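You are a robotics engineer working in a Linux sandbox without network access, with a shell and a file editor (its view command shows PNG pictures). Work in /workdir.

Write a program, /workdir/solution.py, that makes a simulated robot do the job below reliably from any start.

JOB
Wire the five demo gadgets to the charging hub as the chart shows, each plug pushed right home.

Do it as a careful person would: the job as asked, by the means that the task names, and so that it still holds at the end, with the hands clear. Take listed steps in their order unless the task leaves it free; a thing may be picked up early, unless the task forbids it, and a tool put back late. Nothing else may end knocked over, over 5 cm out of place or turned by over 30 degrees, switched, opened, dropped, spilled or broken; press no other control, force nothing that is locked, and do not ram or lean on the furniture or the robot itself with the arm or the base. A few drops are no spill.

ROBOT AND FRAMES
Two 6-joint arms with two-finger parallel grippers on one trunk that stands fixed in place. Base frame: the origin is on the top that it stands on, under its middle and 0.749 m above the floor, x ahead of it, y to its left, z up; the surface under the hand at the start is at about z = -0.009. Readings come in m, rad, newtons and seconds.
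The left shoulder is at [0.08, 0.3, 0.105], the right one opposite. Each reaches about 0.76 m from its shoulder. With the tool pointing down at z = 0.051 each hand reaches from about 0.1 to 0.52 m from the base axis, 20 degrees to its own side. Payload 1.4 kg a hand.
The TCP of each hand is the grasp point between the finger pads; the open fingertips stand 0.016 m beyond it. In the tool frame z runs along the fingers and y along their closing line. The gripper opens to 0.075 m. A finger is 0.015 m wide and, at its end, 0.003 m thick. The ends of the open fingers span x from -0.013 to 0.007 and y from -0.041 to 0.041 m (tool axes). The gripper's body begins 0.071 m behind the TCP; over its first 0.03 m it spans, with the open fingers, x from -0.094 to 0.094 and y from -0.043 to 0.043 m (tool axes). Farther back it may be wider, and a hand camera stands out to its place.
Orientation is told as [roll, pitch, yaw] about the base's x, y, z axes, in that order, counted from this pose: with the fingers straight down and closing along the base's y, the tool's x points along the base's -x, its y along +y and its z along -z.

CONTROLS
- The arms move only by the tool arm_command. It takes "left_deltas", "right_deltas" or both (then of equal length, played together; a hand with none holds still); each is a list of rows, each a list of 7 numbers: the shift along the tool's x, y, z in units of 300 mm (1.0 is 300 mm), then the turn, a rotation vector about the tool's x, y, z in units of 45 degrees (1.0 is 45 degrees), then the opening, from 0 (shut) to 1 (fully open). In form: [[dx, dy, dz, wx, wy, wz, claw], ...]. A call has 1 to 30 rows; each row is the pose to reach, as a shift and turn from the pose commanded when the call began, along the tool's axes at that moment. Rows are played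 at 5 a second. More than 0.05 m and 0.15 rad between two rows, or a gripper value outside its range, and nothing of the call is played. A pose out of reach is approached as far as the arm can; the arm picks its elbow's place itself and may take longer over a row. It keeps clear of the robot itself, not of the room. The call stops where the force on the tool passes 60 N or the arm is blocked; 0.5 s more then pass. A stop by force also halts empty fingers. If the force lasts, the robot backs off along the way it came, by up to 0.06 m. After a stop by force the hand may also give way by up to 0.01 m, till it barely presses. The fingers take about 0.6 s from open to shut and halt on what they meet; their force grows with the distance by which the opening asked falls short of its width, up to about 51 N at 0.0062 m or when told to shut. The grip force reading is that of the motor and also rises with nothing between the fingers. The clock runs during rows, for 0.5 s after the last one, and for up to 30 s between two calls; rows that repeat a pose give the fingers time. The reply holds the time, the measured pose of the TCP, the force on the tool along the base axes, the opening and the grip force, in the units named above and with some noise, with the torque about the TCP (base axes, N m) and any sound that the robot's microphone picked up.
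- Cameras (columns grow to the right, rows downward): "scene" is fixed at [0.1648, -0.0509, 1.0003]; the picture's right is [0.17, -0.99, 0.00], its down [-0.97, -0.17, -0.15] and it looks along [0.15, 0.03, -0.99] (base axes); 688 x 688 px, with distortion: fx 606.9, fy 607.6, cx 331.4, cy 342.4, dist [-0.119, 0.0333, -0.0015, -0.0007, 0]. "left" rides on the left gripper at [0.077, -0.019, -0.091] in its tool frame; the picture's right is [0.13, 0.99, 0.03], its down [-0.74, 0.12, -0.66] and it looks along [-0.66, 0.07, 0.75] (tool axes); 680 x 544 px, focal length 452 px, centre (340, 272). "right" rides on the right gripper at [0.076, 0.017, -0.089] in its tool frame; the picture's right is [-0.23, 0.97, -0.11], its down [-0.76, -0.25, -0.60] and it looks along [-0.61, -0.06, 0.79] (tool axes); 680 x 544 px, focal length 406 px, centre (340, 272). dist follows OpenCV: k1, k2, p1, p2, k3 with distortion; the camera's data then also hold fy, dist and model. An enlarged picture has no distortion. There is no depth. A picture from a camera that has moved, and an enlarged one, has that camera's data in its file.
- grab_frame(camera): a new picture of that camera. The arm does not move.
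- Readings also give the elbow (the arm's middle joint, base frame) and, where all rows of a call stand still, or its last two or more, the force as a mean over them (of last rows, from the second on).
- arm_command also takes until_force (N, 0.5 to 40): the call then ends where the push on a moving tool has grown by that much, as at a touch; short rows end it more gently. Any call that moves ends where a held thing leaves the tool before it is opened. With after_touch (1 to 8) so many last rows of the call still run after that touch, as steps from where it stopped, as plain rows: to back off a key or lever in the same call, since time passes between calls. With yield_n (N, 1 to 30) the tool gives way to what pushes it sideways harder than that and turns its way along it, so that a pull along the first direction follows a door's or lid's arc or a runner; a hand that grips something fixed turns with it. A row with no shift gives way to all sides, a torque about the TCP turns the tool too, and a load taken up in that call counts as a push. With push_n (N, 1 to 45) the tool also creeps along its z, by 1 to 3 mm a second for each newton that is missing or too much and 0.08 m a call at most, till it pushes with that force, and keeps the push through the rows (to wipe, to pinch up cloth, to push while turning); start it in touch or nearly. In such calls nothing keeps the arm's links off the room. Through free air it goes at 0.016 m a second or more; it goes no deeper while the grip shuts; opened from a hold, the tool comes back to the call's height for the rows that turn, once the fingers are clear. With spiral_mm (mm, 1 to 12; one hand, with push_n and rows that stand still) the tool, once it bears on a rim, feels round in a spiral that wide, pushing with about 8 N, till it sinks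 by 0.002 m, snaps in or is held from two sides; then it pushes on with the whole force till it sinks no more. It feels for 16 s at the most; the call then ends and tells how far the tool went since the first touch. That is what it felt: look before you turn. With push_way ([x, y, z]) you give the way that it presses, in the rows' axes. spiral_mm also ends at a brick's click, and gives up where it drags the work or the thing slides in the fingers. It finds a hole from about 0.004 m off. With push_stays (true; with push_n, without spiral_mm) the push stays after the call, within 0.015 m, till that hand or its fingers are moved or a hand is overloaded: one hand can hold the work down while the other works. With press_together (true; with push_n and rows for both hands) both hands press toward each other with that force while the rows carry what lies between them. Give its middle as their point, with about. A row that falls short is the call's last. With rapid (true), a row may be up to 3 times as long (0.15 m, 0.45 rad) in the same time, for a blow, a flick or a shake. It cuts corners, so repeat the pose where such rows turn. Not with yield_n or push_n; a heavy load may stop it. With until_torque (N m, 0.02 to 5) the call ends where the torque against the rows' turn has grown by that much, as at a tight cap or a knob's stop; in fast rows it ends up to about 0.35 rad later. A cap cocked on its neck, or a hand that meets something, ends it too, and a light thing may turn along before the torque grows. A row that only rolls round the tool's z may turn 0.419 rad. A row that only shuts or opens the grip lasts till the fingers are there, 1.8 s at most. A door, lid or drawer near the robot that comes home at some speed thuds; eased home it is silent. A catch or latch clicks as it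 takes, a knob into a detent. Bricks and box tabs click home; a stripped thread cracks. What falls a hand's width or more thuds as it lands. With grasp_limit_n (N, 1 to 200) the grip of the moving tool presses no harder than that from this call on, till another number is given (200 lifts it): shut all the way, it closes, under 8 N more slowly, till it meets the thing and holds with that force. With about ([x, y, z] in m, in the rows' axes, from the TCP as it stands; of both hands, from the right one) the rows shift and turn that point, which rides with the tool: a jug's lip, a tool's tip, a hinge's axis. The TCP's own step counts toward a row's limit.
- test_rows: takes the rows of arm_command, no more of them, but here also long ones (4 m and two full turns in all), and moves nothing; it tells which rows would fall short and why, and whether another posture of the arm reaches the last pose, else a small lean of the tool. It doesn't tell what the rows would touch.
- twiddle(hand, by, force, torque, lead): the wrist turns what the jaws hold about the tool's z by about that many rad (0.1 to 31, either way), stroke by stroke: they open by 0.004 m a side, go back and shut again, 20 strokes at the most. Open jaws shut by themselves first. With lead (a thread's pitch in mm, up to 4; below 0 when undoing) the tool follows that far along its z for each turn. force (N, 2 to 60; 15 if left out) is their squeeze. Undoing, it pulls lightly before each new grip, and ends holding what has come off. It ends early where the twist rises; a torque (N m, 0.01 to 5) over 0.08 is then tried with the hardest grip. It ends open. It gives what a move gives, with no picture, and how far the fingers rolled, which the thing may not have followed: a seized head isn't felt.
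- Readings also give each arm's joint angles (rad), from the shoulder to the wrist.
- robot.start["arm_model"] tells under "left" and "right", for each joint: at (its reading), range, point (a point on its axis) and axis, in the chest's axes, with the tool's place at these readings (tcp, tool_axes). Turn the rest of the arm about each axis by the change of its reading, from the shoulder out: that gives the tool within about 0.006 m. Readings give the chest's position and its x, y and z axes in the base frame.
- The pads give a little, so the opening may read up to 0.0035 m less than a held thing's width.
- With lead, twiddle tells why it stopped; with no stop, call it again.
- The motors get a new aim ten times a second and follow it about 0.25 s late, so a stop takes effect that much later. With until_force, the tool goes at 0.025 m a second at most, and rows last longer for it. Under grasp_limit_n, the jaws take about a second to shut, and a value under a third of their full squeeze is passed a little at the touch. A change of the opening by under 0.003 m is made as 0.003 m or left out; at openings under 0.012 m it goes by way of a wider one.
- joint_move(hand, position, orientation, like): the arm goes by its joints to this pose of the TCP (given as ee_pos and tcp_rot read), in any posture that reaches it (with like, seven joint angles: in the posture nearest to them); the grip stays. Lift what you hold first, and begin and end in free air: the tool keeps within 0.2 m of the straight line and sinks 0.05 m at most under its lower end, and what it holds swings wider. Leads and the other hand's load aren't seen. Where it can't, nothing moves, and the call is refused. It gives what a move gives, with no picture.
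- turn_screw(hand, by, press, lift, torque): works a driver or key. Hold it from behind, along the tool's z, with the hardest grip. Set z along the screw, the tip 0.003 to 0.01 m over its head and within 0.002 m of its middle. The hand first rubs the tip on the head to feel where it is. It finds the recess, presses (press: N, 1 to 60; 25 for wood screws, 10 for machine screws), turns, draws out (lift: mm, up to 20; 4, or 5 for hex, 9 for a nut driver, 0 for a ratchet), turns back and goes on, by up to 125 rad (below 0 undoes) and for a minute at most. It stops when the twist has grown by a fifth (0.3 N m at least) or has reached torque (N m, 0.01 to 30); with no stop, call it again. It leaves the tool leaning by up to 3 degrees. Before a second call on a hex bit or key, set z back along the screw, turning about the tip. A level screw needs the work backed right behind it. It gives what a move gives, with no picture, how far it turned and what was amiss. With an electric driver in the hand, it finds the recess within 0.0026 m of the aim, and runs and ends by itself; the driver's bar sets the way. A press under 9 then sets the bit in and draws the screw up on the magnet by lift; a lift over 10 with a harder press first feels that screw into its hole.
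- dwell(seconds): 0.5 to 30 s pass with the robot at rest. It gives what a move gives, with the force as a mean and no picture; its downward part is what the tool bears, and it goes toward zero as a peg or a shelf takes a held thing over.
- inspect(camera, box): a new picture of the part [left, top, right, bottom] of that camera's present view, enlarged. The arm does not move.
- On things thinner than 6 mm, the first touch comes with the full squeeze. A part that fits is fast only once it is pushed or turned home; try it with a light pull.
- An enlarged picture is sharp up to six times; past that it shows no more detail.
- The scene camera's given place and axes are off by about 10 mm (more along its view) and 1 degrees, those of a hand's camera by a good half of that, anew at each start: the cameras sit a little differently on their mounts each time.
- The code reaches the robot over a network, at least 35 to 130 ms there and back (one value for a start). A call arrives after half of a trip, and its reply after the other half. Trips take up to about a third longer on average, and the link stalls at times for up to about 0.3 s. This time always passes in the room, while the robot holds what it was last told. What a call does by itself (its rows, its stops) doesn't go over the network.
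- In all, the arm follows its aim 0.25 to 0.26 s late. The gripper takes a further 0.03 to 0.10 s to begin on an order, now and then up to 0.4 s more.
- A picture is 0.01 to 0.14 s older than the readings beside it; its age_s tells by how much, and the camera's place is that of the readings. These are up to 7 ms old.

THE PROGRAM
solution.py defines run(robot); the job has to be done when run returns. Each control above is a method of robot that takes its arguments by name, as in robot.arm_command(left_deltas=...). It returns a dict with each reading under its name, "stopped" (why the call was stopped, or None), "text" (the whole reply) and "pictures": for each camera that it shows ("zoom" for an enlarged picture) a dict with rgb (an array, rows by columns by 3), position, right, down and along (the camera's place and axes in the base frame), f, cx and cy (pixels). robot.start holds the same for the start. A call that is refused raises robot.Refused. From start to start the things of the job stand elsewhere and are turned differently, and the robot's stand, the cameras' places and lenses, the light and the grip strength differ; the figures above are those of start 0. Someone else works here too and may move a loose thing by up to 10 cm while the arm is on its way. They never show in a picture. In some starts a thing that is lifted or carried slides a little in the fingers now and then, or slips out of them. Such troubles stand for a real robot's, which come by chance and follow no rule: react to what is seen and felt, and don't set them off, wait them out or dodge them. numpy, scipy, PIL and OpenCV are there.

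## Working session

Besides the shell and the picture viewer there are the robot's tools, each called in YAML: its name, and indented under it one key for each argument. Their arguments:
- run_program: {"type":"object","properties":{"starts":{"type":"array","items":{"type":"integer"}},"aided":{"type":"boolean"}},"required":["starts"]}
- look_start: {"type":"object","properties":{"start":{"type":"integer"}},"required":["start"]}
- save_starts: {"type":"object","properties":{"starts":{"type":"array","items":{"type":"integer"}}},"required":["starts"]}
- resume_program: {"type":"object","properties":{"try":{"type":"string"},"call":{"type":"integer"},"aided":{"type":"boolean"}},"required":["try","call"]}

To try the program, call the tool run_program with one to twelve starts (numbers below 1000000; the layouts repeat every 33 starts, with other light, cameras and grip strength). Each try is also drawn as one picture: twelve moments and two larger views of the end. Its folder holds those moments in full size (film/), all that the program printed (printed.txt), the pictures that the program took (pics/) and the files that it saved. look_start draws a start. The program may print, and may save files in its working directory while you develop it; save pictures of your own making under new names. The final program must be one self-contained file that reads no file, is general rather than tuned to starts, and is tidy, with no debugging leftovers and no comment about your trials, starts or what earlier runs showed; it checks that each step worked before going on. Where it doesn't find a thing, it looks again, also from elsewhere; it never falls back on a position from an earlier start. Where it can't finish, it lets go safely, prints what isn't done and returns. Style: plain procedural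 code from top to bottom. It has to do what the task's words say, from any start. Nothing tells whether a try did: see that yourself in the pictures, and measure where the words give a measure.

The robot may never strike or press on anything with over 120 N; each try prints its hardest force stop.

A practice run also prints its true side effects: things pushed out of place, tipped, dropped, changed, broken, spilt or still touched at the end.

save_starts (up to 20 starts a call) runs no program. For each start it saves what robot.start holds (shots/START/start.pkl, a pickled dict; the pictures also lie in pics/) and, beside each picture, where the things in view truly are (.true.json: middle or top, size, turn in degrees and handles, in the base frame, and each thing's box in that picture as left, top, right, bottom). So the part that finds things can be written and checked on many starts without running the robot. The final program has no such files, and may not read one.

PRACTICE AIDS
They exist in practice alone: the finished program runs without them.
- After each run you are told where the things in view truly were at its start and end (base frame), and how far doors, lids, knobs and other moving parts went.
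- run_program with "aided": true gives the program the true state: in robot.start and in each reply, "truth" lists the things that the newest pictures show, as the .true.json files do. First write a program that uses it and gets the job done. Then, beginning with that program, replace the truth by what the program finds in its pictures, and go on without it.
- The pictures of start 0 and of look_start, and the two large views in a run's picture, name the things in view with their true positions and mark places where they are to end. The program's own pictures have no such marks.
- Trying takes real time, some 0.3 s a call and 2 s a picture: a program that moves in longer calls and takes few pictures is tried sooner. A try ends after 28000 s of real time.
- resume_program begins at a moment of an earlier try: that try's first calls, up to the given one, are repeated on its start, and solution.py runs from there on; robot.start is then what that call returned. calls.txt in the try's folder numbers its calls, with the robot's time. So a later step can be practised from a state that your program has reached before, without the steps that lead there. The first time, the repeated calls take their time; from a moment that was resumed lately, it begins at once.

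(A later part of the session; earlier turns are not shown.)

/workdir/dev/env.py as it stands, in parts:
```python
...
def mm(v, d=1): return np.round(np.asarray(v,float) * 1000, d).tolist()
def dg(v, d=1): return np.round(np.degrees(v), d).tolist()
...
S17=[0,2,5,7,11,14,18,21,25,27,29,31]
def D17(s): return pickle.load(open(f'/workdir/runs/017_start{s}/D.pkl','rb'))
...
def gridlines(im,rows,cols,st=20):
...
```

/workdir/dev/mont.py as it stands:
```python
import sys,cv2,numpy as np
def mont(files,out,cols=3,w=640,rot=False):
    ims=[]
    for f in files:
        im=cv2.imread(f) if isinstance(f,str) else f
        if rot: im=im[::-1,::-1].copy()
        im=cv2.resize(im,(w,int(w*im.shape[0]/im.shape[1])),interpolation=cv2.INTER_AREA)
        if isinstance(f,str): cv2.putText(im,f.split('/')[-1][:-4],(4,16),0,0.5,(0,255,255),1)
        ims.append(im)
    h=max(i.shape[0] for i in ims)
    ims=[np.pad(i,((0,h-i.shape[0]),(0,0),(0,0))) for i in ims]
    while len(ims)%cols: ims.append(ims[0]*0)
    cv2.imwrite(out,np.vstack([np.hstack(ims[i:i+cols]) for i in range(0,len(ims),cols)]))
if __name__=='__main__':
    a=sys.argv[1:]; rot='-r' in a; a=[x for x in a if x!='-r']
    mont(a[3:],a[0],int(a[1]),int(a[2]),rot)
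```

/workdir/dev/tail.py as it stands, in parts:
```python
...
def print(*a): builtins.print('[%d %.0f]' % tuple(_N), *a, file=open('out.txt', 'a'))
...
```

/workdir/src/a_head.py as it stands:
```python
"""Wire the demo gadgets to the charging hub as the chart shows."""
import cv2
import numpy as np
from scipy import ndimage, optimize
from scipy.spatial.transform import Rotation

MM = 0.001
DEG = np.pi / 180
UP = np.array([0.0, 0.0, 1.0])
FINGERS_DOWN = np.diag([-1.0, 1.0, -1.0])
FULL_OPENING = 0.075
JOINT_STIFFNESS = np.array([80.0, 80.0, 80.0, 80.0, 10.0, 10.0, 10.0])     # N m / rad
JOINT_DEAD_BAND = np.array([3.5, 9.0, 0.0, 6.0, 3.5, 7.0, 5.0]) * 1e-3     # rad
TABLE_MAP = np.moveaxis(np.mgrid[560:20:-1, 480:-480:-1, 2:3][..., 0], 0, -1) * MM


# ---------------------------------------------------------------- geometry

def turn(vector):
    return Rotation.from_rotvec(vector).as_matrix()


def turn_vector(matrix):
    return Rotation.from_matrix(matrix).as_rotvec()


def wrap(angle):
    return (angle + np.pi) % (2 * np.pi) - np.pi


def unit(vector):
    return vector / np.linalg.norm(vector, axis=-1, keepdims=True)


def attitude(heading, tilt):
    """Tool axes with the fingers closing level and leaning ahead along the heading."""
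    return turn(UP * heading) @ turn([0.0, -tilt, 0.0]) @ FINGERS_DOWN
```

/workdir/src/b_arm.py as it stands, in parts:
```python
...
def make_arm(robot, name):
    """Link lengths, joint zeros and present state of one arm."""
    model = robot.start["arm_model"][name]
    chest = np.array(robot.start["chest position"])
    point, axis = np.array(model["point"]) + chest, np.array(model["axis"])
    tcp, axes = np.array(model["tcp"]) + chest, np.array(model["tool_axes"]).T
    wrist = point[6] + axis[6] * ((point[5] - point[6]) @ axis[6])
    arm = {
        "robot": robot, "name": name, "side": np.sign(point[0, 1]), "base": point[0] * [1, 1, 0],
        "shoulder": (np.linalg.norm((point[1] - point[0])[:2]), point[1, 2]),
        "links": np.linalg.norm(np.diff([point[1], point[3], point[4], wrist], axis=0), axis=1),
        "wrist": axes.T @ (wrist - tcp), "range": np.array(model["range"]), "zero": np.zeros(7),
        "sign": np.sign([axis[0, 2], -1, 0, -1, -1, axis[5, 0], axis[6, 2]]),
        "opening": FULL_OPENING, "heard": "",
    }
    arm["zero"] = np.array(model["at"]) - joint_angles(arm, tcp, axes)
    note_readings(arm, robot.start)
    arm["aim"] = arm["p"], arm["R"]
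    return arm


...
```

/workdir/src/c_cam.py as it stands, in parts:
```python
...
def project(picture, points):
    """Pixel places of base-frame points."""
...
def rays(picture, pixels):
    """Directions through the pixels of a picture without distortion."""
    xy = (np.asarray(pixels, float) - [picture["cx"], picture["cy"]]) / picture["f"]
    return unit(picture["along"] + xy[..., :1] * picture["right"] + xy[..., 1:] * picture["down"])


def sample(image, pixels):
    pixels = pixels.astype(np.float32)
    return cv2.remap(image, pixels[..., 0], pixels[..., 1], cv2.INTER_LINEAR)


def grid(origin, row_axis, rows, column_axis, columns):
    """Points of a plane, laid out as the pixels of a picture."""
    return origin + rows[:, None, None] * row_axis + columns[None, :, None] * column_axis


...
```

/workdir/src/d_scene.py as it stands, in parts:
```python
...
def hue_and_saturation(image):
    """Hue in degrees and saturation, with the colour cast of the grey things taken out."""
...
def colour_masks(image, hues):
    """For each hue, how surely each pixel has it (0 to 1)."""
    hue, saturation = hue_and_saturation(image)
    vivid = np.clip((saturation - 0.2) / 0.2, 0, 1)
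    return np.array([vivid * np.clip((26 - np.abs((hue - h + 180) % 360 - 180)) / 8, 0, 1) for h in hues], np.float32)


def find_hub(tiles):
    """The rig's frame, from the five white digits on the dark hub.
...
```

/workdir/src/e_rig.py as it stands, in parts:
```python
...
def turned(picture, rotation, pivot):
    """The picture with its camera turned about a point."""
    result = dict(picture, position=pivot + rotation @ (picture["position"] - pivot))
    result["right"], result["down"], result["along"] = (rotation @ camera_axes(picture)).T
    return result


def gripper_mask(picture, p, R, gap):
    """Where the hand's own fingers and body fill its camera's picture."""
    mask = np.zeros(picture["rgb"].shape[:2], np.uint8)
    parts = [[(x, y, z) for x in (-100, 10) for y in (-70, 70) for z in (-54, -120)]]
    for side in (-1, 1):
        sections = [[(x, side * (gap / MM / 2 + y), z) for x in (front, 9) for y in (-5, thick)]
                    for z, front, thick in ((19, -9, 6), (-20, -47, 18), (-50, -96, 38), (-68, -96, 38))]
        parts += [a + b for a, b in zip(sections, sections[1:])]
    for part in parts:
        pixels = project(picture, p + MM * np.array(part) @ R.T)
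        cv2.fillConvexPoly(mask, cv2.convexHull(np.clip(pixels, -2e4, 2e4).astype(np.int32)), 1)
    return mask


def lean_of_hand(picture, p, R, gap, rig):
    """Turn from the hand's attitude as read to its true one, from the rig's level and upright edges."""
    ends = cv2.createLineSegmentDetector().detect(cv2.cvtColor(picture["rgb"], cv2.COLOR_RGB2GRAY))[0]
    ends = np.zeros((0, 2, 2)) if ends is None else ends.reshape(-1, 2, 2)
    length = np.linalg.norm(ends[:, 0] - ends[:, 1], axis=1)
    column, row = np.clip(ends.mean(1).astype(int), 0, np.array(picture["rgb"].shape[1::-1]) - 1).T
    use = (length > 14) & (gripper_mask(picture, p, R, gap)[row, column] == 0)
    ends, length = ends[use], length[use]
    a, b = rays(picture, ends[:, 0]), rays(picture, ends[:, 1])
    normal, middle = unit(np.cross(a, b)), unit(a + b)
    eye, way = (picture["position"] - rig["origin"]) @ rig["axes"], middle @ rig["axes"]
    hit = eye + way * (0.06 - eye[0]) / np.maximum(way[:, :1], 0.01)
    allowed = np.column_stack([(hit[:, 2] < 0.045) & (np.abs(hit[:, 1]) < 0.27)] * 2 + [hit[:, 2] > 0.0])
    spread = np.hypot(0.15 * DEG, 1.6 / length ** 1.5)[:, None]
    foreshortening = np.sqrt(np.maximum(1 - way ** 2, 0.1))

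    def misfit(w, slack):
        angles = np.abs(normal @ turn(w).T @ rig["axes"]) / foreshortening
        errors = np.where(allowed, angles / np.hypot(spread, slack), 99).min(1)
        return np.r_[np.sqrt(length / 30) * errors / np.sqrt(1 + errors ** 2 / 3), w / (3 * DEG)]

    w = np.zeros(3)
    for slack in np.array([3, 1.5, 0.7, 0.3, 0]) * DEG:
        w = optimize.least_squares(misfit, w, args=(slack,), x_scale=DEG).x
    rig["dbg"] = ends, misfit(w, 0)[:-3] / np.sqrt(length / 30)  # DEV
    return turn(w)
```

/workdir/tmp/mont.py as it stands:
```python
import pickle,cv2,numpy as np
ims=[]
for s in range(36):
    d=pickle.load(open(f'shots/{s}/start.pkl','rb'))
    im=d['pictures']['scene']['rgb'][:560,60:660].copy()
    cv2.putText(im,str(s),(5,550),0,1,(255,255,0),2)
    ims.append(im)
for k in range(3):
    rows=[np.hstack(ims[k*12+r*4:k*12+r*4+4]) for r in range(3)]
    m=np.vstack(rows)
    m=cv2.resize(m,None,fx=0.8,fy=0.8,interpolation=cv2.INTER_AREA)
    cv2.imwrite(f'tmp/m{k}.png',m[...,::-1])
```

View /workdir/tmp/a.png

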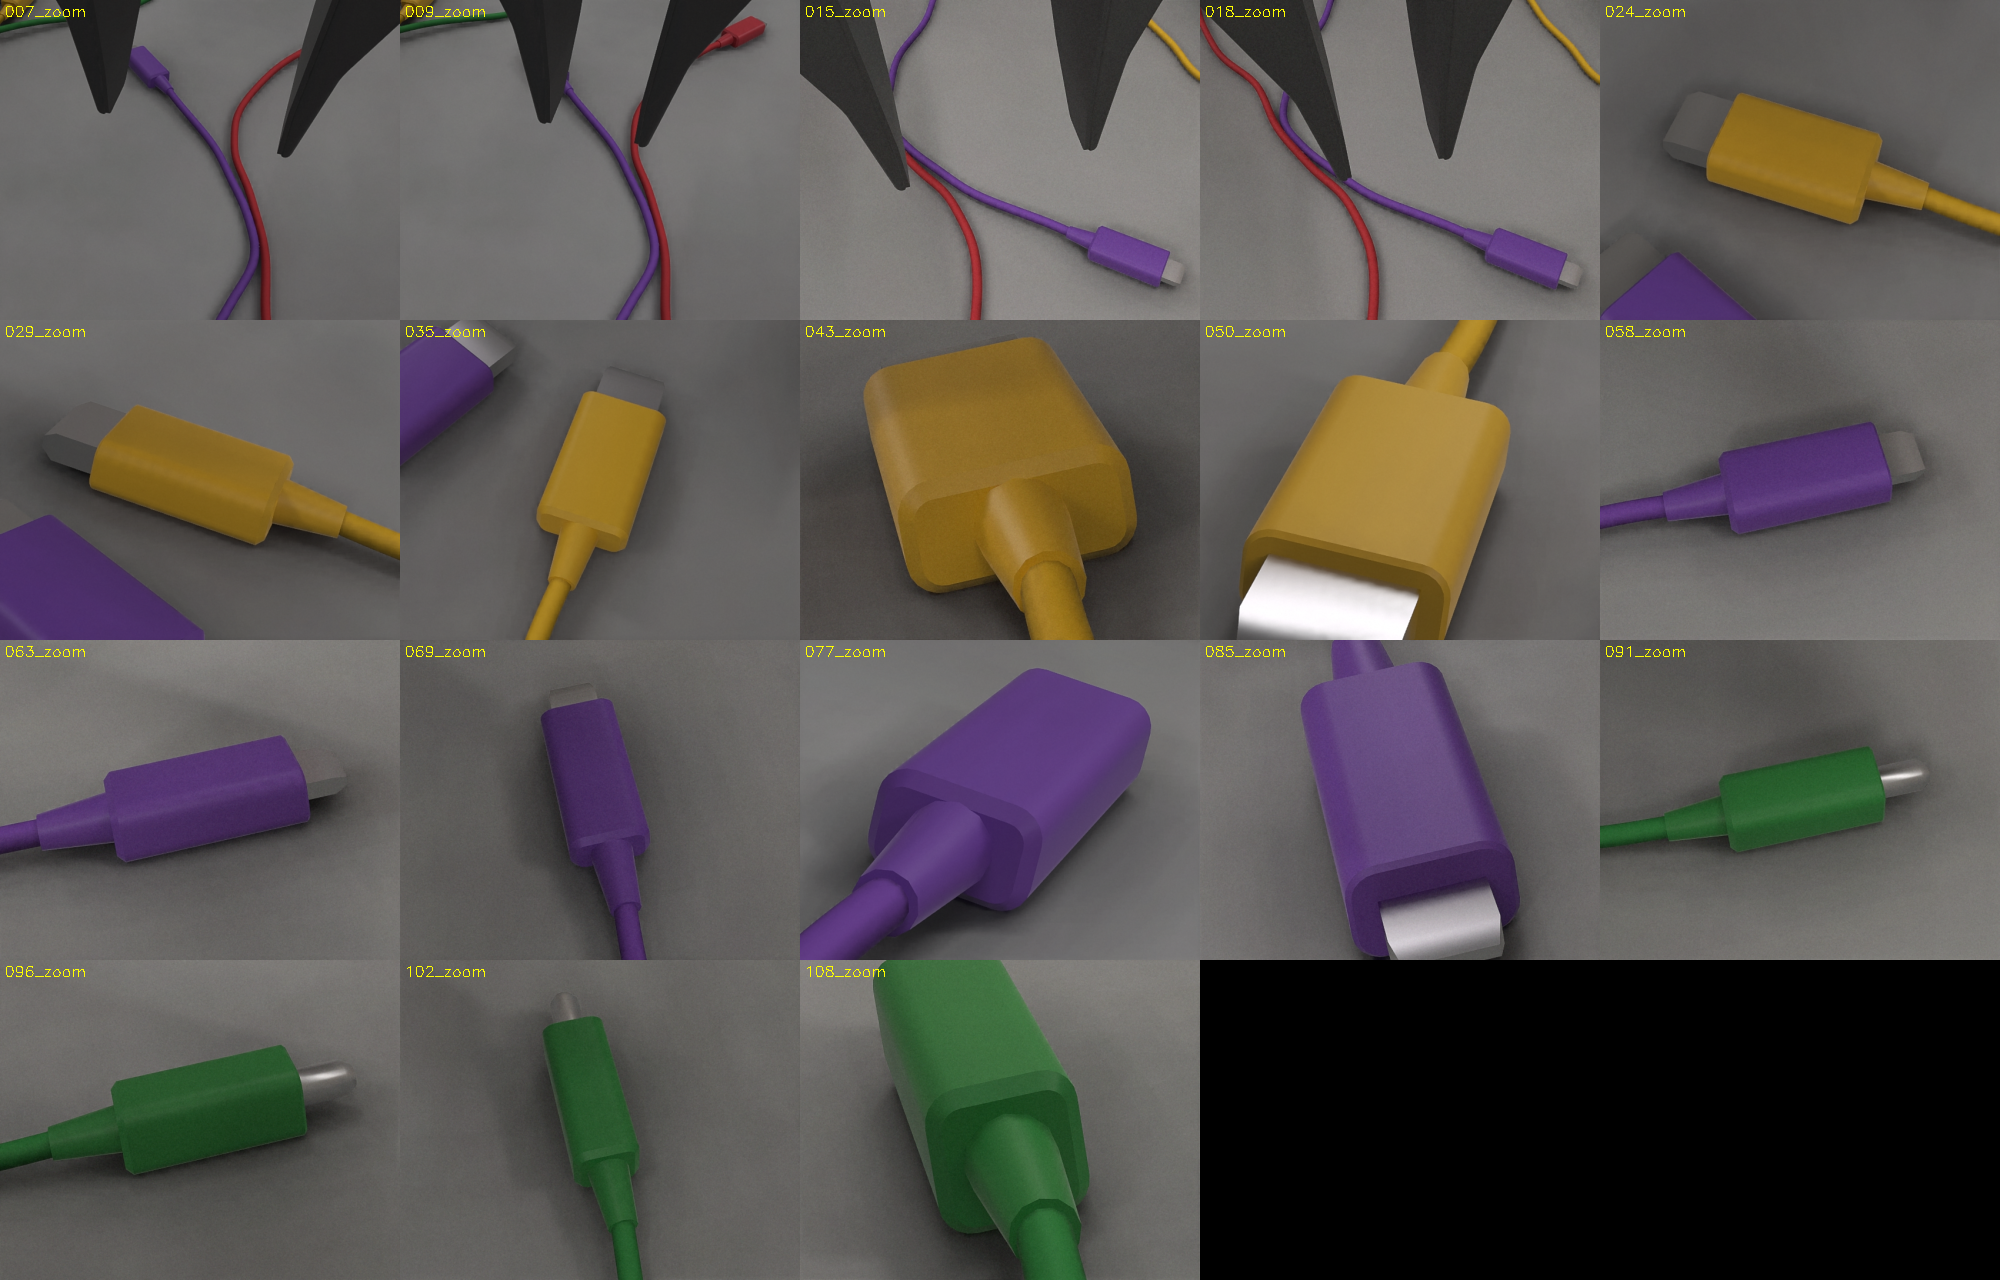

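```bash
cd /workdir && cat > src/f_hand.py <<'EOF'
def body_points(size):
    """Corners of a plug's body: a bevelled box with rounded long edges, about its middle."""
    length, width, height, radius, bevel = size[:5]
    angles = np.concatenate([np.linspace(k * 90, k * 90 + 90, 5) for k in range(4)]) * DEG
    corners = np.repeat([[1, 1], [-1, 1], [-1, -1], [1, -1]], 5, axis=0) * (np.array([width, height]) / 2 - radius)
    ways = np.column_stack([np.cos(angles), np.sin(angles)])
    return np.vstack([np.column_stack([np.full(20, end * (length / 2 - inset)), corners + (radius - bevel + inset) * ways])
                      for end in (-1, 1) for inset in (0, bevel)])


def outline(picture, body, p, R):
    """Evenly spaced points of the body's outline (plug frame) and the outward direction at each (picture)."""
    pixels = project(picture, p + body @ R.T)
    order = cv2.convexHull(pixels.astype(np.float32), returnPoints=False)[:, 0]
    order = np.r_[order, order[0]]
    edges = np.diff(pixels[order], axis=0)
    run = np.r_[0, np.cumsum(np.linalg.norm(edges, axis=1))]
    where = np.interp((np.arange(100) + 0.5) / 100 * run[-1], run, np.arange(len(run)))
    k, share = where.astype(int), (where % 1)[:, None]
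    return body[order[k]] * (1 - share) + body[order[k + 1]] * share, unit(edges[k][:, ::-1] * [1, -1])


def colour_edges(image, mask, pixels, normals, reach):
    """How far along each normal the colour ends, and whether it clearly does."""
    steps = np.arange(-reach - 4, reach + 5)
    cover = sample(mask, pixels[:, None] + normals[:, None] * steps[:, None])
    k = np.cumsum(cover - 0.5, axis=1)[:, 4:-5].argmax(1) + 4
    near = np.take_along_axis(cover, k[:, None] + np.arange(-3, 5), axis=1)
    clear = (near[:, :3].mean(1) > 0.55) & (near[:, -3:].mean(1) < 0.45)
    shift = steps[k] + 0.5
    colours = sample(image, pixels[:, None] + normals[:, None] * (shift[:, None] + np.arange(-5, 4))[..., None])
    inner, outer = colours[:, :2].mean(1, keepdims=True), colours[:, -2:].mean(1, keepdims=True)
    shares = ((colours - outer) * (inner - outer)).sum(2) / (((inner - outer) ** 2).sum(2) + 1)
    shift += np.clip(shares, 0, 1).sum(1) - 5.5
    found = pixels + normals * shift[:, None]
    return shift, clear & ((found > 5) & (found < np.array(mask.shape[::-1]) - 6)).all(1)


def fit_plug(picture, mask, size, start, prior, spread, hidden=None):
    """Pose of a plug from its outline, and the share of the outline that agrees.

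    The prior pose holds within the spread: three lengths and three angles along the prior's own axes.
    Where the hidden mask is set, only the plug's rear end can be seen.
    """
    image, body = picture["rgb"].astype(np.float32), body_points(size)
    per_mm = picture["f"] * MM / ((start[0] - picture["position"]) @ picture["along"])
    x = np.r_[prior[1].T @ (start[0] - prior[0]), turn_vector(prior[1].T @ start[1])] / spread

    def pose(x):
        return prior[0] + prior[1] @ (x * spread)[:3], prior[1] @ turn((x * spread)[3:])

    def gaps(x):
        p, R = pose(x)
        return ((project(picture, p + points @ R.T) - targets) * normals).sum(1) / per_mm

    def misfit(x, slack):
        errors = gaps(x)[clear] / slack
        return np.r_[errors / np.sqrt(1 + errors ** 2 / 2), x]

    for reach in (5, 4, 3, 2, 1.2, 0.7, 0.5):
        p, R = pose(x)
        points, normals = outline(picture, body, p, R)
        pixels = project(picture, p + points @ R.T)
        shift, clear = colour_edges(image, mask, pixels, normals, int(reach * per_mm) + 1)
        if hidden is not None:
            clear &= (sample(hidden, pixels) == 0) | (points[:, 0] < 1.5 * MM - size[0] / 2)
        targets = pixels + normals * shift[:, None]
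        x = optimize.least_squares(misfit, x, args=(0.3 * reach,), max_nfev=15).x
    picture["dbg"] = pixels, targets, clear, gaps(x)  # DEV
    return (*pose(x), np.mean(clear & (np.abs(gaps(x)) < 0.25)))


def thickest_spot(picture, mask, expected, radius, height):
    """Where a plug-sized patch of the colour lies near the expected place, at that place's distance."""
    distance = np.linalg.norm(expected - picture["position"])
    per_m = picture["f"] / distance
    depth = cv2.distanceTransform(np.pad(mask > 0.5, 1).astype(np.uint8), cv2.DIST_L2, 5)[1:-1, 1:-1]
    count, _, stats, middles = cv2.connectedComponentsWithStats((depth > 0.5 * height * per_m).astype(np.uint8))
    apart = np.linalg.norm(middles[1:] - project(picture, expected), axis=1) / per_m
    apart[stats[1:, cv2.CC_STAT_AREA] > (0.025 * per_m) ** 2] = np.inf
    if count < 2 or apart.min() > radius:
        return None
    return picture["position"] + distance * rays(picture, middles[1 + apart.argmin()])


def fingertip_offset(picture, p, R, gap):
    """Shift of the camera (tool axes) that puts the fingertips in the picture where they really are."""
    hue, saturation = hue_and_saturation(cv2.GaussianBlur(picture["rgb"], (0, 0), 1))
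    value = cv2.GaussianBlur(picture["rgb"].max(2), (0, 0), 1)
    dark = (saturation < 0.3) & (value < 0.62 * np.percentile(value, 60))
    step = 0.15 * MM
    points = grid(p + R[:, 0] * FINGER_HEEL[0], R[:, 2], np.arange(-0.02, 0.06, step), R[:, 1], np.arange(-0.05, 0.05, step))
    shape = cv2.morphologyEx(sample(dark.astype(np.uint8), project(picture, points)), cv2.MORPH_OPEN, np.ones((5, 5)))
    _, labels, stats, _ = cv2.connectedComponentsWithStats(shape)
    tips = []
    for label in 1 + np.argsort(-stats[1:, cv2.CC_STAT_AREA])[:2]:
        rows, columns = np.nonzero(labels == label)
        tips.append(points[rows.max(), 0] + R[:, 1] * step * columns[rows > rows.max() - 10].mean())
    if len(tips) < 2:
        return None
    scale = (gap + FINGERTIP_THICKNESS) / np.linalg.norm(tips[0] - tips[1])
    print("tips", mm((tips[0] - p) @ R), mm((tips[1] - p) @ R), round(scale, 4))  # DEV
    if abs((tips[0] - tips[1]) @ R[:, 2]) > 0.003 or abs(scale - 1) > 0.25:
        return None
    return FINGER_HEEL - R.T @ (picture["position"] + scale * (np.mean(tips, 0) - picture["position"]) - p)


EOF
python3 - <<'EOF'
s=open('/workdir/src/a_head.py').read()
s=s.replace('''JOINT_STIFF''','''FINGER_HEEL = np.array([6.0, 0.0, 16.0]) * MM      # the fingertips' corner on the camera's side (tool axes)
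FINGERTIP_THICKNESS = 2.7 * MM
JOINT_STIFF''',1)
open('/workdir/src/a_head.py','w').write(s)
EOF
cat > dev/t1.py <<'EOF'
exec(open('/workdir/dev/env.py').read())
D=pickle.load(open('runs/020_start18/D.pkl','rb'))
for k in D:
    if k[0]=='f': print(k,D[k][3],mm(fingertip_offset(*D[k])))
ims=[]
for n,hue,size in (('yellow large plug',44,[25,16.3,8.3,2,.6]),('purple small plug',272,[26,13,8,2,.6]),('green round plug',130,[26,10.8,10.8,2,.6])):
    size=np.array(size)*MM; K=[k for k in D if k[0]==n]; P={}
    for it in range(3):
        obs=[]
        for k in K:
            pic,p,R,t=D[k]; m=colour_masks(pic['rgb'],[hue])[0]; c=np.array(t['centre']); R0=turn(UP*np.radians(t['yaw']+90))
            st=P.get(k) or (thickest_spot(pic,m,c,0.04,size[2]),R0)
            p1,R1,q=fit_plug(pic,m,size,st,(c,R0),np.r_[[.03]*3,[8*DEG]*3]); P[k]=p1,R1
            pts,nr=outline(pic,body_points(size),p1,R1); px=project(pic,p1+pts@R1.T); sh,cl=colour_edges(pic['rgb'].astype(np.float32),m,px,nr,8)
            obs.append((pic,p1,R1,(px+nr*sh[:,None])[cl]))
            if it==2: print(k,round(q,2),mm(p1-c),dg(turn_vector(R0.T@R1)),round(np.median(abs(pic['dbg'][3][pic['dbg'][2]])),3))
        def f(x):
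            sz=size.copy(); sz[[0,2,3,4]]+=x[:4]*MM; b=body_points(sz); r=[]
            for i,(pic,p1,R1,tg) in enumerate(obs):
                y=x[4+6*i:10+6*i]; px=project(pic,p1+y[:3]*MM+b@(turn(y[3:]*DEG)@R1).T); h=px[cv2.convexHull(px.astype(np.float32),returnPoints=False)[:,0]]
                e=np.roll(h,-1,0)-h; nn=unit(e[:,::-1]*[1,-1]); r.append((tg@nn.T-(h*nn).sum(1)).max(1)); r.append(y[3:]/4)
            return np.concatenate(r)
        x=optimize.least_squares(f,np.zeros(4+6*len(obs)),loss='cauchy',diff_step=None).x; size[[0,2,3,4]]+=x[:4]*MM
    print(n,mm(size,2))
    for k in K:
        if k[1]==90 and k[2]==32 or k[1:]==(0,0):
            pic=D[k][0]; p1,R1=P[k]; rows=np.arange(0.011,-0.011,-0.00007); cols=np.arange(-0.028,0.028,0.00007)
            w=unit(np.cross(R1[:,0],pic['position']-p1))
            ims.append(gridlines(sample(pic['rgb'],project(pic,grid(p1,w,rows,R1[:,0],cols)))*1.5,rows,cols,2))
mont(ims,'tmp/a.png',2,800)
EOF
python3 dev/t1.py
```

```text
tips [6.0, -1.2, 5.4] [6.0, -17.2, 2.2] 2.6054
('f', 'left', 0.04) 0.0399 nan
tips [6.0, -1.9, 6.6] [6.0, -8.4, 2.4] 2.9458
('f', 'left', 0.02) 0.0201 nan
tips [6.0, -20.7, 12.6] [6.0, 21.7, 12.6] 1.005
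('f', 'right', 0.04) 0.0399 [0.4, -0.5, 2.9]
tips [6.0, -10.6, 11.5] [6.0, 12.8, 12.3] 0.9735
('f', 'right', 0.02) 0.0201 [-2.1, -1.4, 6.9]
('yellow large plug', 90, 0) 0.9 [3.2, 11.1, 3.9] [2.7, -2.0, -1.4] 0.009
('yellow large plug', 90, 32) 0.9 [3.1, 14.4, 0.2] [2.1, -3.5, -1.0] 0.01
('yellow large plug', 0, 0) 0.91 [-10.5, 9.7, -0.3] [3.7, -1.7, -1.2] 0.011
('yellow large plug', 0, 38) 0.9 [-1.3, 2.2, 10.2] [0.7, -1.5, 0.8] 0.009
('yellow large plug', 180, 30) 0.68 [3.5, -6.3, 2.6] [1.2, -13.9, 0.4] 0.039
yellow large plug [26.78, 16.3, 8.23, 2.42, 0.61]
('purple small plug', 90, 0) 0.91 [0.2, 1.2, 1.9] [0.2, 0.5, -1.1] 0.02
('purple small plug', 90, 32) 0.92 [0.2, 1.3, 2.4] [0.5, 0.8, -0.7] 0.02
('purple small plug', 0, 0) 0.91 [0.7, -1.3, 1.9] [-1.6, 0.1, -0.8] 0.042
('purple small plug', 0, 38) 0.85 [19.5, 15.3, -0.6] [2.7, 2.0, -1.9] 0.013
('purple small plug', 180, 30) 0.79 [-4.9, 5.0, 3.1] [1.4, -7.1, -1.3] 0.071
purple small plug [27.23, 13.0, 8.25, 2.34, 0.92]
('green round plug', 90, 0) 0.91 [1.6, 2.9, -2.7] [5.3, 1.0, -0.2] 0.021
('green round plug', 90, 32) 0.91 [3.2, 3.4, 0.2] [0.5, 0.4, -0.4] 0.019
('green round plug', 0, 0) 0.82 [1.6, -1.5, -2.7] [-2.9, -1.7, 0.3] 0.047
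('green round plug', 0, 38) 0.49 [1.3, -3.9, -3.6] [2.3, 7.5, -1.9] 0.055
green round plug [26.76, 10.8, 10.9, 2.39, 0.91]
```

View /workdir/tmp/a.png

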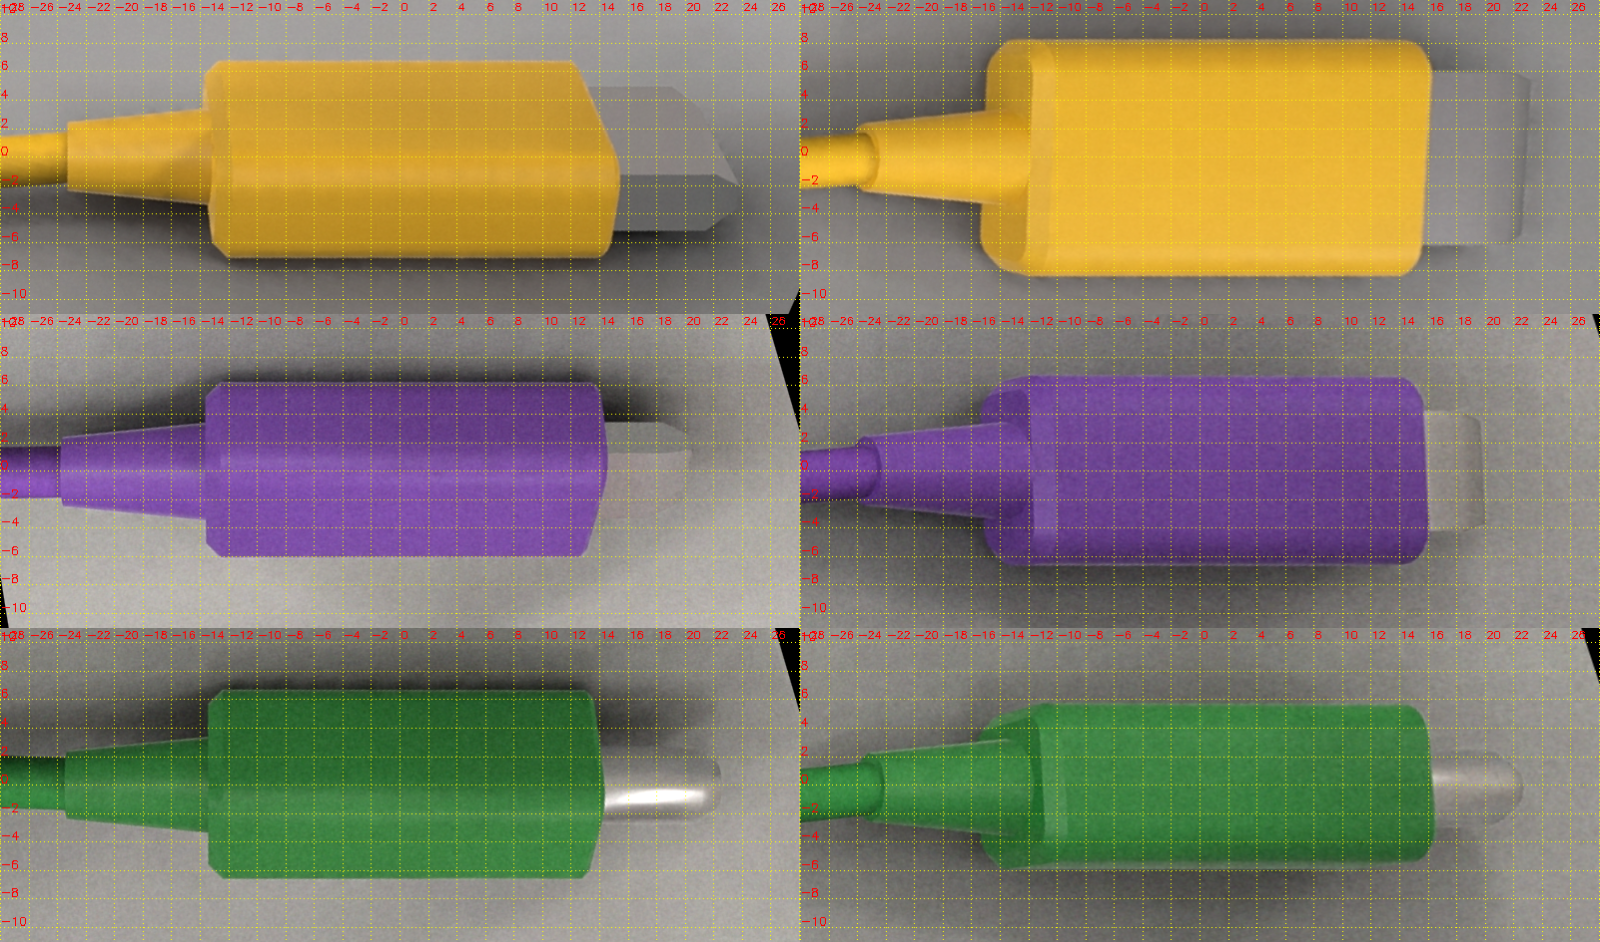

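```bash
cd /workdir && python3 - <<'EOF'
s=open('src/f_hand.py').read()
s=s.replace('''    length, width, height, radius, bevel = size[:5]
''','''    length, width, height, radius, rear_run, rear_cut, front_cut = size[:7]
''')
i=s.index('    return np.vstack([np.column_stack([np.full(20'); j=s.index('def outline')
s=s[:i]+'''    rings = ((0, rear_cut), (rear_run, 0), (length - front_cut, 0), (length, front_cut))
    return np.vstack([np.column_stack([np.full(20, x - length / 2), corners + (radius - cut) * ways]) for x, cut in rings])


'''+s[j:]
open('src/f_hand.py','w').write(s)
s=open('dev/t1.py').read()
s=s.replace(",2,.6]",",2.3,1.2,.8,.3]").replace("[0,2,3,4]]+=x[:4]","[0,2,3,4,5,6]]+=x[:6]").replace("x[4+6*i:10+6*i]","x[6+6*i:12+6*i]").replace("zeros(4+6","zeros(6+6")
s=s[:s.index("    for k in K:\n        if k[1]==90")]
open('dev/t1.py','w').write(s)
EOF
python3 dev/t1.py | grep -v "^tips\|^('f"; python3 - <<'EOF'
exec(open('/workdir/dev/env.py').read())
D=pickle.load(open('runs/020_start18/D.pkl','rb')); ims=[]
for k in D:
    if k[0]=='f':
        pic,p,R,g=D[k]; rows=np.arange(-0.025,0.025,0.00015); cols=np.arange(-0.05,0.05,0.00015)
        ims.append(gridlines(sample(pic['rgb'],project(pic,grid(p+R[:,0]*0.006,R[:,2],rows,R[:,1],cols)))*2.,rows,cols,10))
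mont(ims,'tmp/a.png',2,667)
EOF
```

```text
('yellow large plug', 90, 0) 0.92 [3.5, 11.2, 3.4] [1.9, -1.8, -1.5] 0.011
('yellow large plug', 90, 32) 0.91 [3.5, 14.5, -0.1] [1.7, -3.3, -1.1] 0.009
('yellow large plug', 0, 0) 0.91 [-10.4, 9.4, -0.2] [3.8, -1.8, -1.2] 0.009
('yellow large plug', 0, 38) 0.9 [-1.3, 1.9, 10.3] [0.7, -1.6, 0.8] 0.009
('yellow large plug', 180, 30) 0.69 [3.5, -6.6, 2.5] [1.2, -13.8, 0.4] 0.038
yellow large plug [26.78, 16.3, 8.22, 2.42, 0.96, 0.98, 0.35]
('purple small plug', 90, 0) 0.91 [0.2, 1.3, 1.7] [1.4, 1.9, -0.3] 0.013
('purple small plug', 90, 32) 0.91 [0.3, 1.6, 2.3] [1.0, 1.5, 0.2] 0.015
('purple small plug', 0, 0) 0.91 [0.8, -1.5, 1.1] [-1.4, 0.4, -0.7] 0.029
('purple small plug', 0, 38) 0.85 [19.1, 15.5, -0.5] [2.9, 2.4, -1.6] 0.013
('purple small plug', 180, 30) 0.76 [-5.4, 5.4, 2.9] [1.4, -7.4, -1.3] 0.071
purple small plug [27.07, 13.0, 8.26, 2.39, 1.02, 0.98, 0.36]
('green round plug', 90, 0) 0.91 [1.3, 2.8, -2.2] [3.7, 2.3, 0.5] 0.015
('green round plug', 90, 32) 0.91 [2.7, 3.1, 0.6] [1.5, 1.1, 0.7] 0.016
('green round plug', 0, 0) 0.92 [1.4, -1.0, -2.2] [2.1, -0.6, 0.3] 0.024
('green round plug', 0, 38) 0.58 [-0.8, -1.5, -2.1] [1.9, 9.5, -2.7] 0.066
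green round plug [26.27, 10.8, 10.7, 2.52, 0.93, 0.9, 0.44]
```

View /workdir/tmp/a.png

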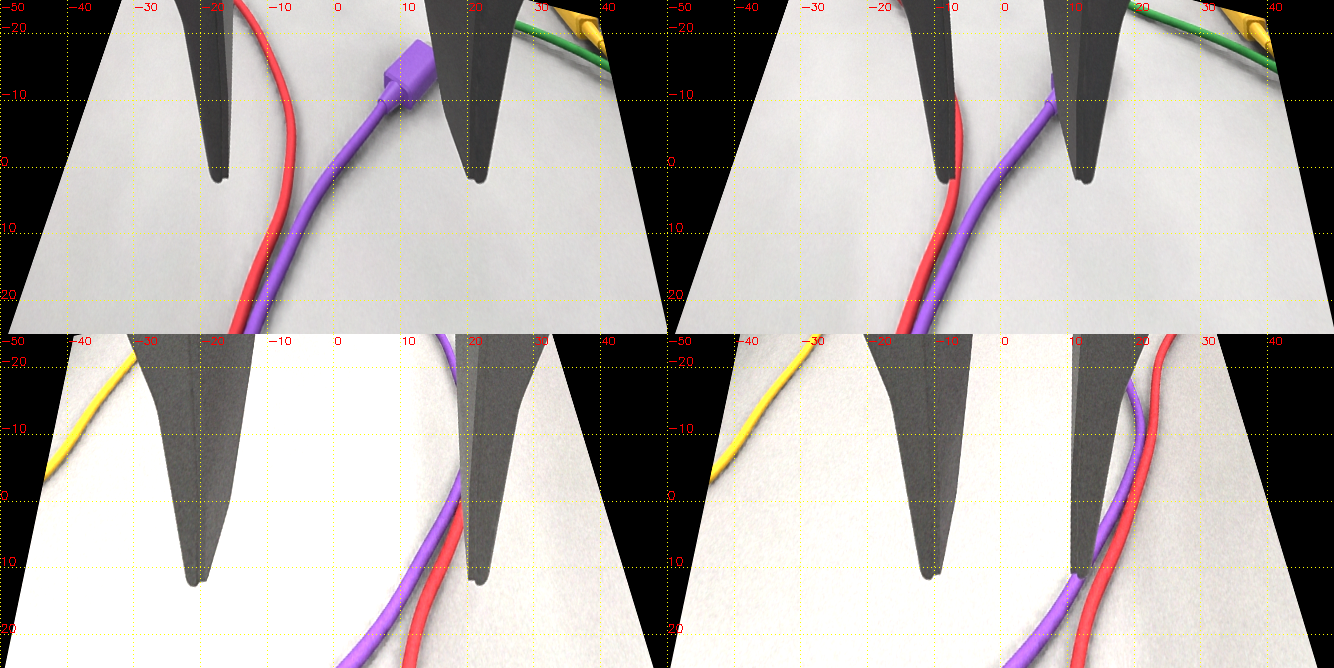

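```bash
cd /workdir && python3 - <<'EOF'
s=open('src/f_hand.py').read()
i=s.index('def fingertip_offset')
s=s[:i]+'''def fingertip_offset(pictures, gap):
    """Shift of the camera (tool axes) that puts the fingertips where they really are.

    The pictures show the same open fingers against different parts of the table.
    """
    step = 0.15 * MM
    plane = grid(FINGER_HEEL, UP, np.arange(-0.035, 0.045, step), np.eye(3)[1], np.arange(-0.06, 0.06, step))
    dark = np.ones(plane.shape[:2], np.uint8)
    for picture in pictures:
        value = cv2.GaussianBlur(picture["rgb"].max(2), (0, 0), 1)
        limit = np.percentile(value, [4, 65]) @ [0.55, 0.45]
        dark &= sample((value < limit).astype(np.uint8), project(picture, picture["p"] + plane @ picture["R"].T))
    _, labels, stats, _ = cv2.connectedComponentsWithStats(cv2.morphologyEx(dark, cv2.MORPH_OPEN, np.ones((7, 7))))
    tips = []
    for label in 1 + np.argsort(-stats[1:, cv2.CC_STAT_AREA])[:2]:
        rows, columns = np.nonzero(labels == label)
        end = columns[rows > rows.max() - 10]
        if np.ptp(end) * step < 0.005:
            tips.append(plane[rows.max(), 0] + [0, step * end.mean(), 0])
    if len(tips) < 2 or abs(tips[0][2] - tips[1][2]) > 0.004:
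        return None
    scale = (gap + FINGERTIP_THICKNESS) / np.linalg.norm(tips[0] - tips[1])
    eye = (pictures[0]["position"] - pictures[0]["p"]) @ pictures[0]["R"]
    offset = FINGER_HEEL - (eye + scale * (np.mean(tips, 0) - eye))
    print("tips", mm(tips), round(scale, 4), mm(offset))  # DEV
    return offset if np.linalg.norm(offset) < 0.03 else None


'''
s=s.replace("length, width, height, radius, rear_run, rear_cut, front_cut = size[:7]","length, width, height, radius = size[:4]")
s=s.replace("rings = ((0, rear_cut), (rear_run, 0), (length - front_cut, 0), (length, front_cut))","rings = ((0, 0.4 * radius), (0.4 * radius, 0), (length - 0.15 * radius, 0), (length, 0.15 * radius))")
open('src/f_hand.py','w').write(s)
s=open('src/a_head.py').read()
s=s.replace("2.7 * MM","2.5 * MM")
s=s.replace('''TABLE_MAP =''','''
# Usual proportions of the plugs and their sockets; the scale of each kind is measured in the grip.
# A plug's sizes: its body's length, width, height and edge radius, and the length of its metal.
PLUG_SIZE = {"large": np.array([26.3, 16.0, 8.07, 2.38, 8.6]) * MM,
             "small": np.array([27.05, 13.0, 8.25, 2.39, 6.6]) * MM,
             "round": np.array([26.8, 11.0, 10.95, 2.5, 9.1]) * MM}
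SOCKET_SIZE = {"large": np.array([13.0, 5.6]) * MM, "small": np.array([10.4, 4.1]) * MM,
               "round": np.array([7.3, 7.3]) * MM}
PORT_HEIGHT = 0.019
GADGET_SOCKET = np.array([0.066, 0.105, 0.065])    # behind the hub's face, from one to the next, over the table
TABLE_MAP =''',1)
open('src/a_head.py','w').write(s)
s=open('src/e_rig.py').read()
s=s.replace("((19, -9, 6), (-20, -47, 18), (-50, -96, 38), (-68, -96, 38))","((16, -7, 3), (-10, -32, 8), (-54, -94, 26), (-68, -94, 26))")
s=s.replace("for x in (front, 9) for y in (-5, thick)","for x in (front, 6.5) for y in (0, thick)").replace("for x in (-100, 10) for y in (-70, 70) for z in (-54, -120)","for x in (-95, 7) for y in (-50, 50) for z in (-66, -120)")
s=s.replace("def gripper_mask(picture, p, R, gap):","def gripper_mask(picture, margin):").replace("gap / MM",'picture["gap"] / MM').replace("project(picture, p + MM * np.array(part) @ R.T)",'project(picture, picture["p"] + MM * np.array(part) @ picture["R"].T)')
s=s.replace("    return mask\n",'    return cv2.dilate(mask, np.ones((3, 3)), iterations=int(margin * picture["f"] / 0.13))\n')
s=s.replace("def lean_of_hand(picture, p, R, gap, rig):","def lean_of_hand(picture, rig):").replace("gripper_mask(picture, p, R, gap)[","gripper_mask(picture, 0.003)[")
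s+='''def socket_edge(kind):
    """Points round a socket's opening in eight stretches, and the outward direction at each, as (left, up)."""
    half = SOCKET_SIZE[kind] / 2
    if kind == "round":
        angles = (np.arange(40).reshape(8, 5) - 2) * 9 * DEG
        normals = np.dstack([np.cos(angles), np.sin(angles)])
        return half * normals, normals
    points = [[(x, side) for x in third] for side in (1, -1) for third in np.linspace(-0.85, 0.85, 15).reshape(3, 5)]
    points += [[(side, y) for y in np.linspace(-0.6, 0.6, 5)] for side in (1, -1)]
    return half * np.array(points), np.trunc(points)


def socket_scores(image, step, kind, scales):
    """How well a socket's light rim fits at each pixel of a squared-up face, and at which scale."""
    light = np.log(cv2.GaussianBlur(image.mean(2), (0, 0), 1) + 10)
    slope = np.dstack(np.gradient(light)[::-1])
    steepness = np.linalg.norm(slope, axis=2) + 1e-6
    points, normals = socket_edge(kind)
    rises = [np.tanh(steepness / 0.04) * np.maximum(slope @ n.astype(np.float32) / steepness, 0) ** 3 for n in normals[:, 2]]
    scores = []
    for scale in scales:
        shifts = -np.round(points * scale / step).astype(int)
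        stretches = np.sort([np.mean([np.roll(rise, shift, (1, 0)) for shift in stretch], 0)
                             for rise, stretch in zip(rises, shifts)], axis=0)
        scores.append(0.6 * stretches.mean(0) + 0.4 * stretches[:2].mean(0))
    return np.max(scores, 0), scales[np.argmax(scores, 0)]


def find_socket(picture, rig, kind, scale, expected, reach):
    """Place of a socket near the expected one, its distance taken from its size, and how well it fits."""
    across, step = rig["axes"][:, 1], 0.15 * MM
    span = np.arange(-reach - 0.009, reach + 0.009, step)
    face = grid(expected, UP, span, across, span)
    image = picture["rgb"].astype(np.float32)
    scores, scales = socket_scores(sample(image, project(picture, face)), step, kind, scale * np.arange(0.85, 1.17, 0.03))
    scores[np.linalg.norm(face - expected, axis=2) > reach] = 0
    best = np.unravel_index(scores.argmax(), scores.shape)
    centre, seen_scale = face[best], scales[best]
    points, normals = socket_edge(kind)
    offsets = np.arange(-0.5, 0.51, 0.02) * MM
    grey = cv2.GaussianBlur(image.mean(2), (0, 0), 0.7)
    for _ in range(2):
        flat = (points * seen_scale).reshape(40, 1, 2) + normals.reshape(40, 1, 2) * offsets[:, None]
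        profiles = sample(grey, project(picture, centre + flat @ [across, UP])).reshape(8, 5, -1).mean(1)
        found = offsets[ndimage.gaussian_filter1d(profiles, 3, order=1).argmax(1)]
        design = np.column_stack([normals[:, 2], (points * normals).sum(2)[:, 2] / points.max()])
        x = optimize.least_squares(lambda x: np.r_[(design @ x - found / MM) / 0.05, x], np.zeros(3), loss="soft_l1").x * MM
        centre, seen_scale = centre + x[:2] @ [across, UP], seen_scale + x[2] / points.max()
    picture["dbg"] = centre + (points * seen_scale).reshape(40, 2) @ [across, UP], found - design @ x, seen_scale  # DEV
    return picture["position"] + (centre - picture["position"]) * scale / seen_scale, scores[best]


def find_ports(picture, rig):
    """Place of the hub's middle port, from the row of five, and how well the row fits."""
    step = 0.25 * MM
    face = grid(rig["origin"] + UP * PORT_HEIGHT, UP, np.arange(-0.05, 0.05, step), rig["axes"][:, 1], np.arange(-0.18, 0.18, step))
    image = sample(picture["rgb"].astype(np.float32), project(picture, face))
    best = (None, 0)
    for nearness in np.arange(0.8, 1.25, 0.04):
        scores, _ = socket_scores(image, step, "large", np.array([nearness * rig["pitch"] / 0.043]))
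        scores = cv2.GaussianBlur(cv2.dilate(scores, np.ones((5, 5))), (0, 0), 1)
        for pitch in range(int((nearness - 0.02) * rig["pitch"] / step), int((nearness + 0.02) * rig["pitch"] / step) + 1):
            row = np.mean([np.roll(scores, k * pitch, 1) for k in range(-2, 3)], 0)
            if row.max() > best[1]:
                seen = face[np.unravel_index(row.argmax(), row.shape)]
                best = picture["position"] + (seen - picture["position"]) * rig["pitch"] / (pitch * step), row.max()
    return best


'''
open('src/e_rig.py','w').write(s)
EOF
cat > dev/t2.py <<'EOF'
exec(open('/workdir/dev/env.py').read())
ims=[]
for s in S17:
    D=D17(s); rig=find_hub(D['tiles'])
    for n in('left','right'):
        pic,p,R,tl=D['survey',n]; pic.update(p=p,R=R,gap=0.075); t0=time.time()
        E=lean_of_hand(pic,rig); pic=turned(pic,E,p)
        c,q=find_ports(pic,rig); o=c-UP*PORT_HEIGHT; out=[]
        for k in ((2,1,0) if n=='left' else (0,-1,-2)):
            e=o+rig['axes']@(GADGET_SOCKET*[1,k,1]); t=min((turned(t,E,p) for t in tl),key=lambda t:abs((project(t,e)-[340,272])/[340,272]).max())
            r={kind:find_socket(t,rig,kind,1,e,0.014) for kind in('small','round')}
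            kind='round' if k%2 else 'small'
            out.append('%s %.2f/%.2f'%(mm((r[kind][0]-e)@rig['axes'],0),r[kind][1],r['small' if k%2 else 'round'][1]))
        print(s,n[0],mm((o-rig['origin'])@rig['axes'],0),'%.2f'%q,*out,'%.1fs'%(time.time()-t0))
EOF
python3 dev/t2.py | sed 's/\.0\([],]\)/\1/g'
```

```text
0 l [25, 5, -7] 0.74 [32, 24, -10] 1.00/0.25 [24, 9, -7] 0.91/0.38 [59, -8, -21] 0.48/0.46 2.4s
0 r [15, 13, -3] 0.81 [63, 12, -23] 0.32/0.38 [16, -4, -6] 0.91/0.32 [19, -14, -7] 1.00/0.24 2.4s
2 l [-10, -4, 6] 0.87 [30, 20, -14] 1.00/0.19 [42, 9, -19] 0.91/0.18 [29, -5, -15] 1.00/0.31 2.4s
2 r [4, 7, 5] 0.92 [28, 5, -11] 0.99/0.33 [44, -8, -17] 0.90/0.28 [27, -16, -11] 1.00/0.19 2.4s
5 l [5, 0, 5] 0.84 [34, 21, -10] 1.00/0.20 [16, 5, -4] 0.91/0.40 [27, -3, -24] 0.32/0.30 2.3s
5 r [-10, -12, 1] 0.96 [28, 1, -9] 1.00/0.32 [15, -7, -4] 0.92/0.37 [24, -19, -8] 0.99/0.27 2.4s
7 l [14, 54, 7] 0.50 [25, 19, 7] 0.07/0.05 [48, 7, -25] 0.29/0.37 [37, -2, -26] 0.49/0.26 2.4s
7 r [-5, -20, 7] 0.95 [30, 4, -12] 1.00/0.31 [9, -3, -4] 0.92/0.26 [31, -20, -13] 1.00/0.19 2.4s
11 l [-11, 16, 4] 0.74 [16, 1, 5] 0.07/0.11 [-25, -17, 17] 0.19/0.26 [50, -6, -9] 0.34/0.29 2.6s
11 r [-20, -118, -5] 0.46 [-27, 8, 0] 0.36/0.31 [32, -5, -10] 0.27/0.31 [339, -400, -181] 0.00/0.00 2.6s
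14 l [5, -1, -3] 0.63 [22, 16, -6] 1.00/0.26 [4, 3, 1] 0.91/0.45 [21, -4, -6] 1.00/0.30 2.4s
14 r [10, -8, -1] 0.91 [26, 5, -11] 1.00/0.28 [7, -2, -4] 0.91/0.29 [28, -15, -12] 1.00/0.25 2.5s
18 l [37, 37, 4] 0.94 [32, 24, -10] 0.99/0.20 [48, 17, -15] 0.92/0.23 [30, 0, -10] 1.00/0.32 2.4s
18 r [19, 18, 4] 0.87 [36, 3, -23] 0.38/0.36 [44, -5, -13] 0.91/0.29 [26, -13, -8] 1.00/0.27 2.5s
21 l [6, 8, 0] 0.86 [31, 19, -12] 0.36/0.19 [9, 2, -4] 0.90/0.21 [53, -5, -21] 0.62/0.35 2.6s
21 r [-3, 11, 8] 0.89 [-27, -5, -2] 0.18/0.22 [5, -1, -2] 0.92/0.31 [23, -14, -10] 0.99/0.25 2.5s
25 l [8, 11, -6] 0.63 [36, 23, -14] 1.00/0.19 [13, 4, -5] 0.92/0.18 [33, -4, -13] 1.00/0.23 2.4s
25 r [-12, -4, 3] 0.68 [54, 9, -20] 0.94/0.33 [8, -2, -3] 0.91/0.29 [25, -17, -10] 1.00/0.20 2.4s
27 l [5, 25, 3] 0.55 [-10, -6, 16] 0.27/0.16 [49, 12, -7] 0.33/0.71 [-47, 6, 20] 0.72/0.31 2.4s
27 r [-3, -4, -8] 0.88 [22, 3, -10] 0.29/0.33 [44, -9, -19] 0.92/0.32 [27, -16, -12] 1.00/0.23 2.4s
29 l [8, 3, -7] 0.85 [-48, -28, 7] 0.40/0.27 [17, 6, -6] 0.92/0.25 [44, -12, -30] 0.30/0.31 2.5s
29 r [-3, 8, 5] 0.94 [28, 10, -23] 0.36/0.26 [9, -3, -3] 0.91/0.28 [22, -12, -23] 0.34/0.27 2.5s
31 l [-19, 32, -0] 0.67 [95, 57, -37] 0.06/0.10 [-18, -16, 15] 0.16/0.25 [36, -4, -5] 0.31/0.27 2.6s
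31 r [-1, -62, -11] 0.63 [-7, 2, 11] 0.35/0.24 [-43, 30, 15] 0.15/0.27 [-30, 32, 9] 0.08/0.18 2.5s
```

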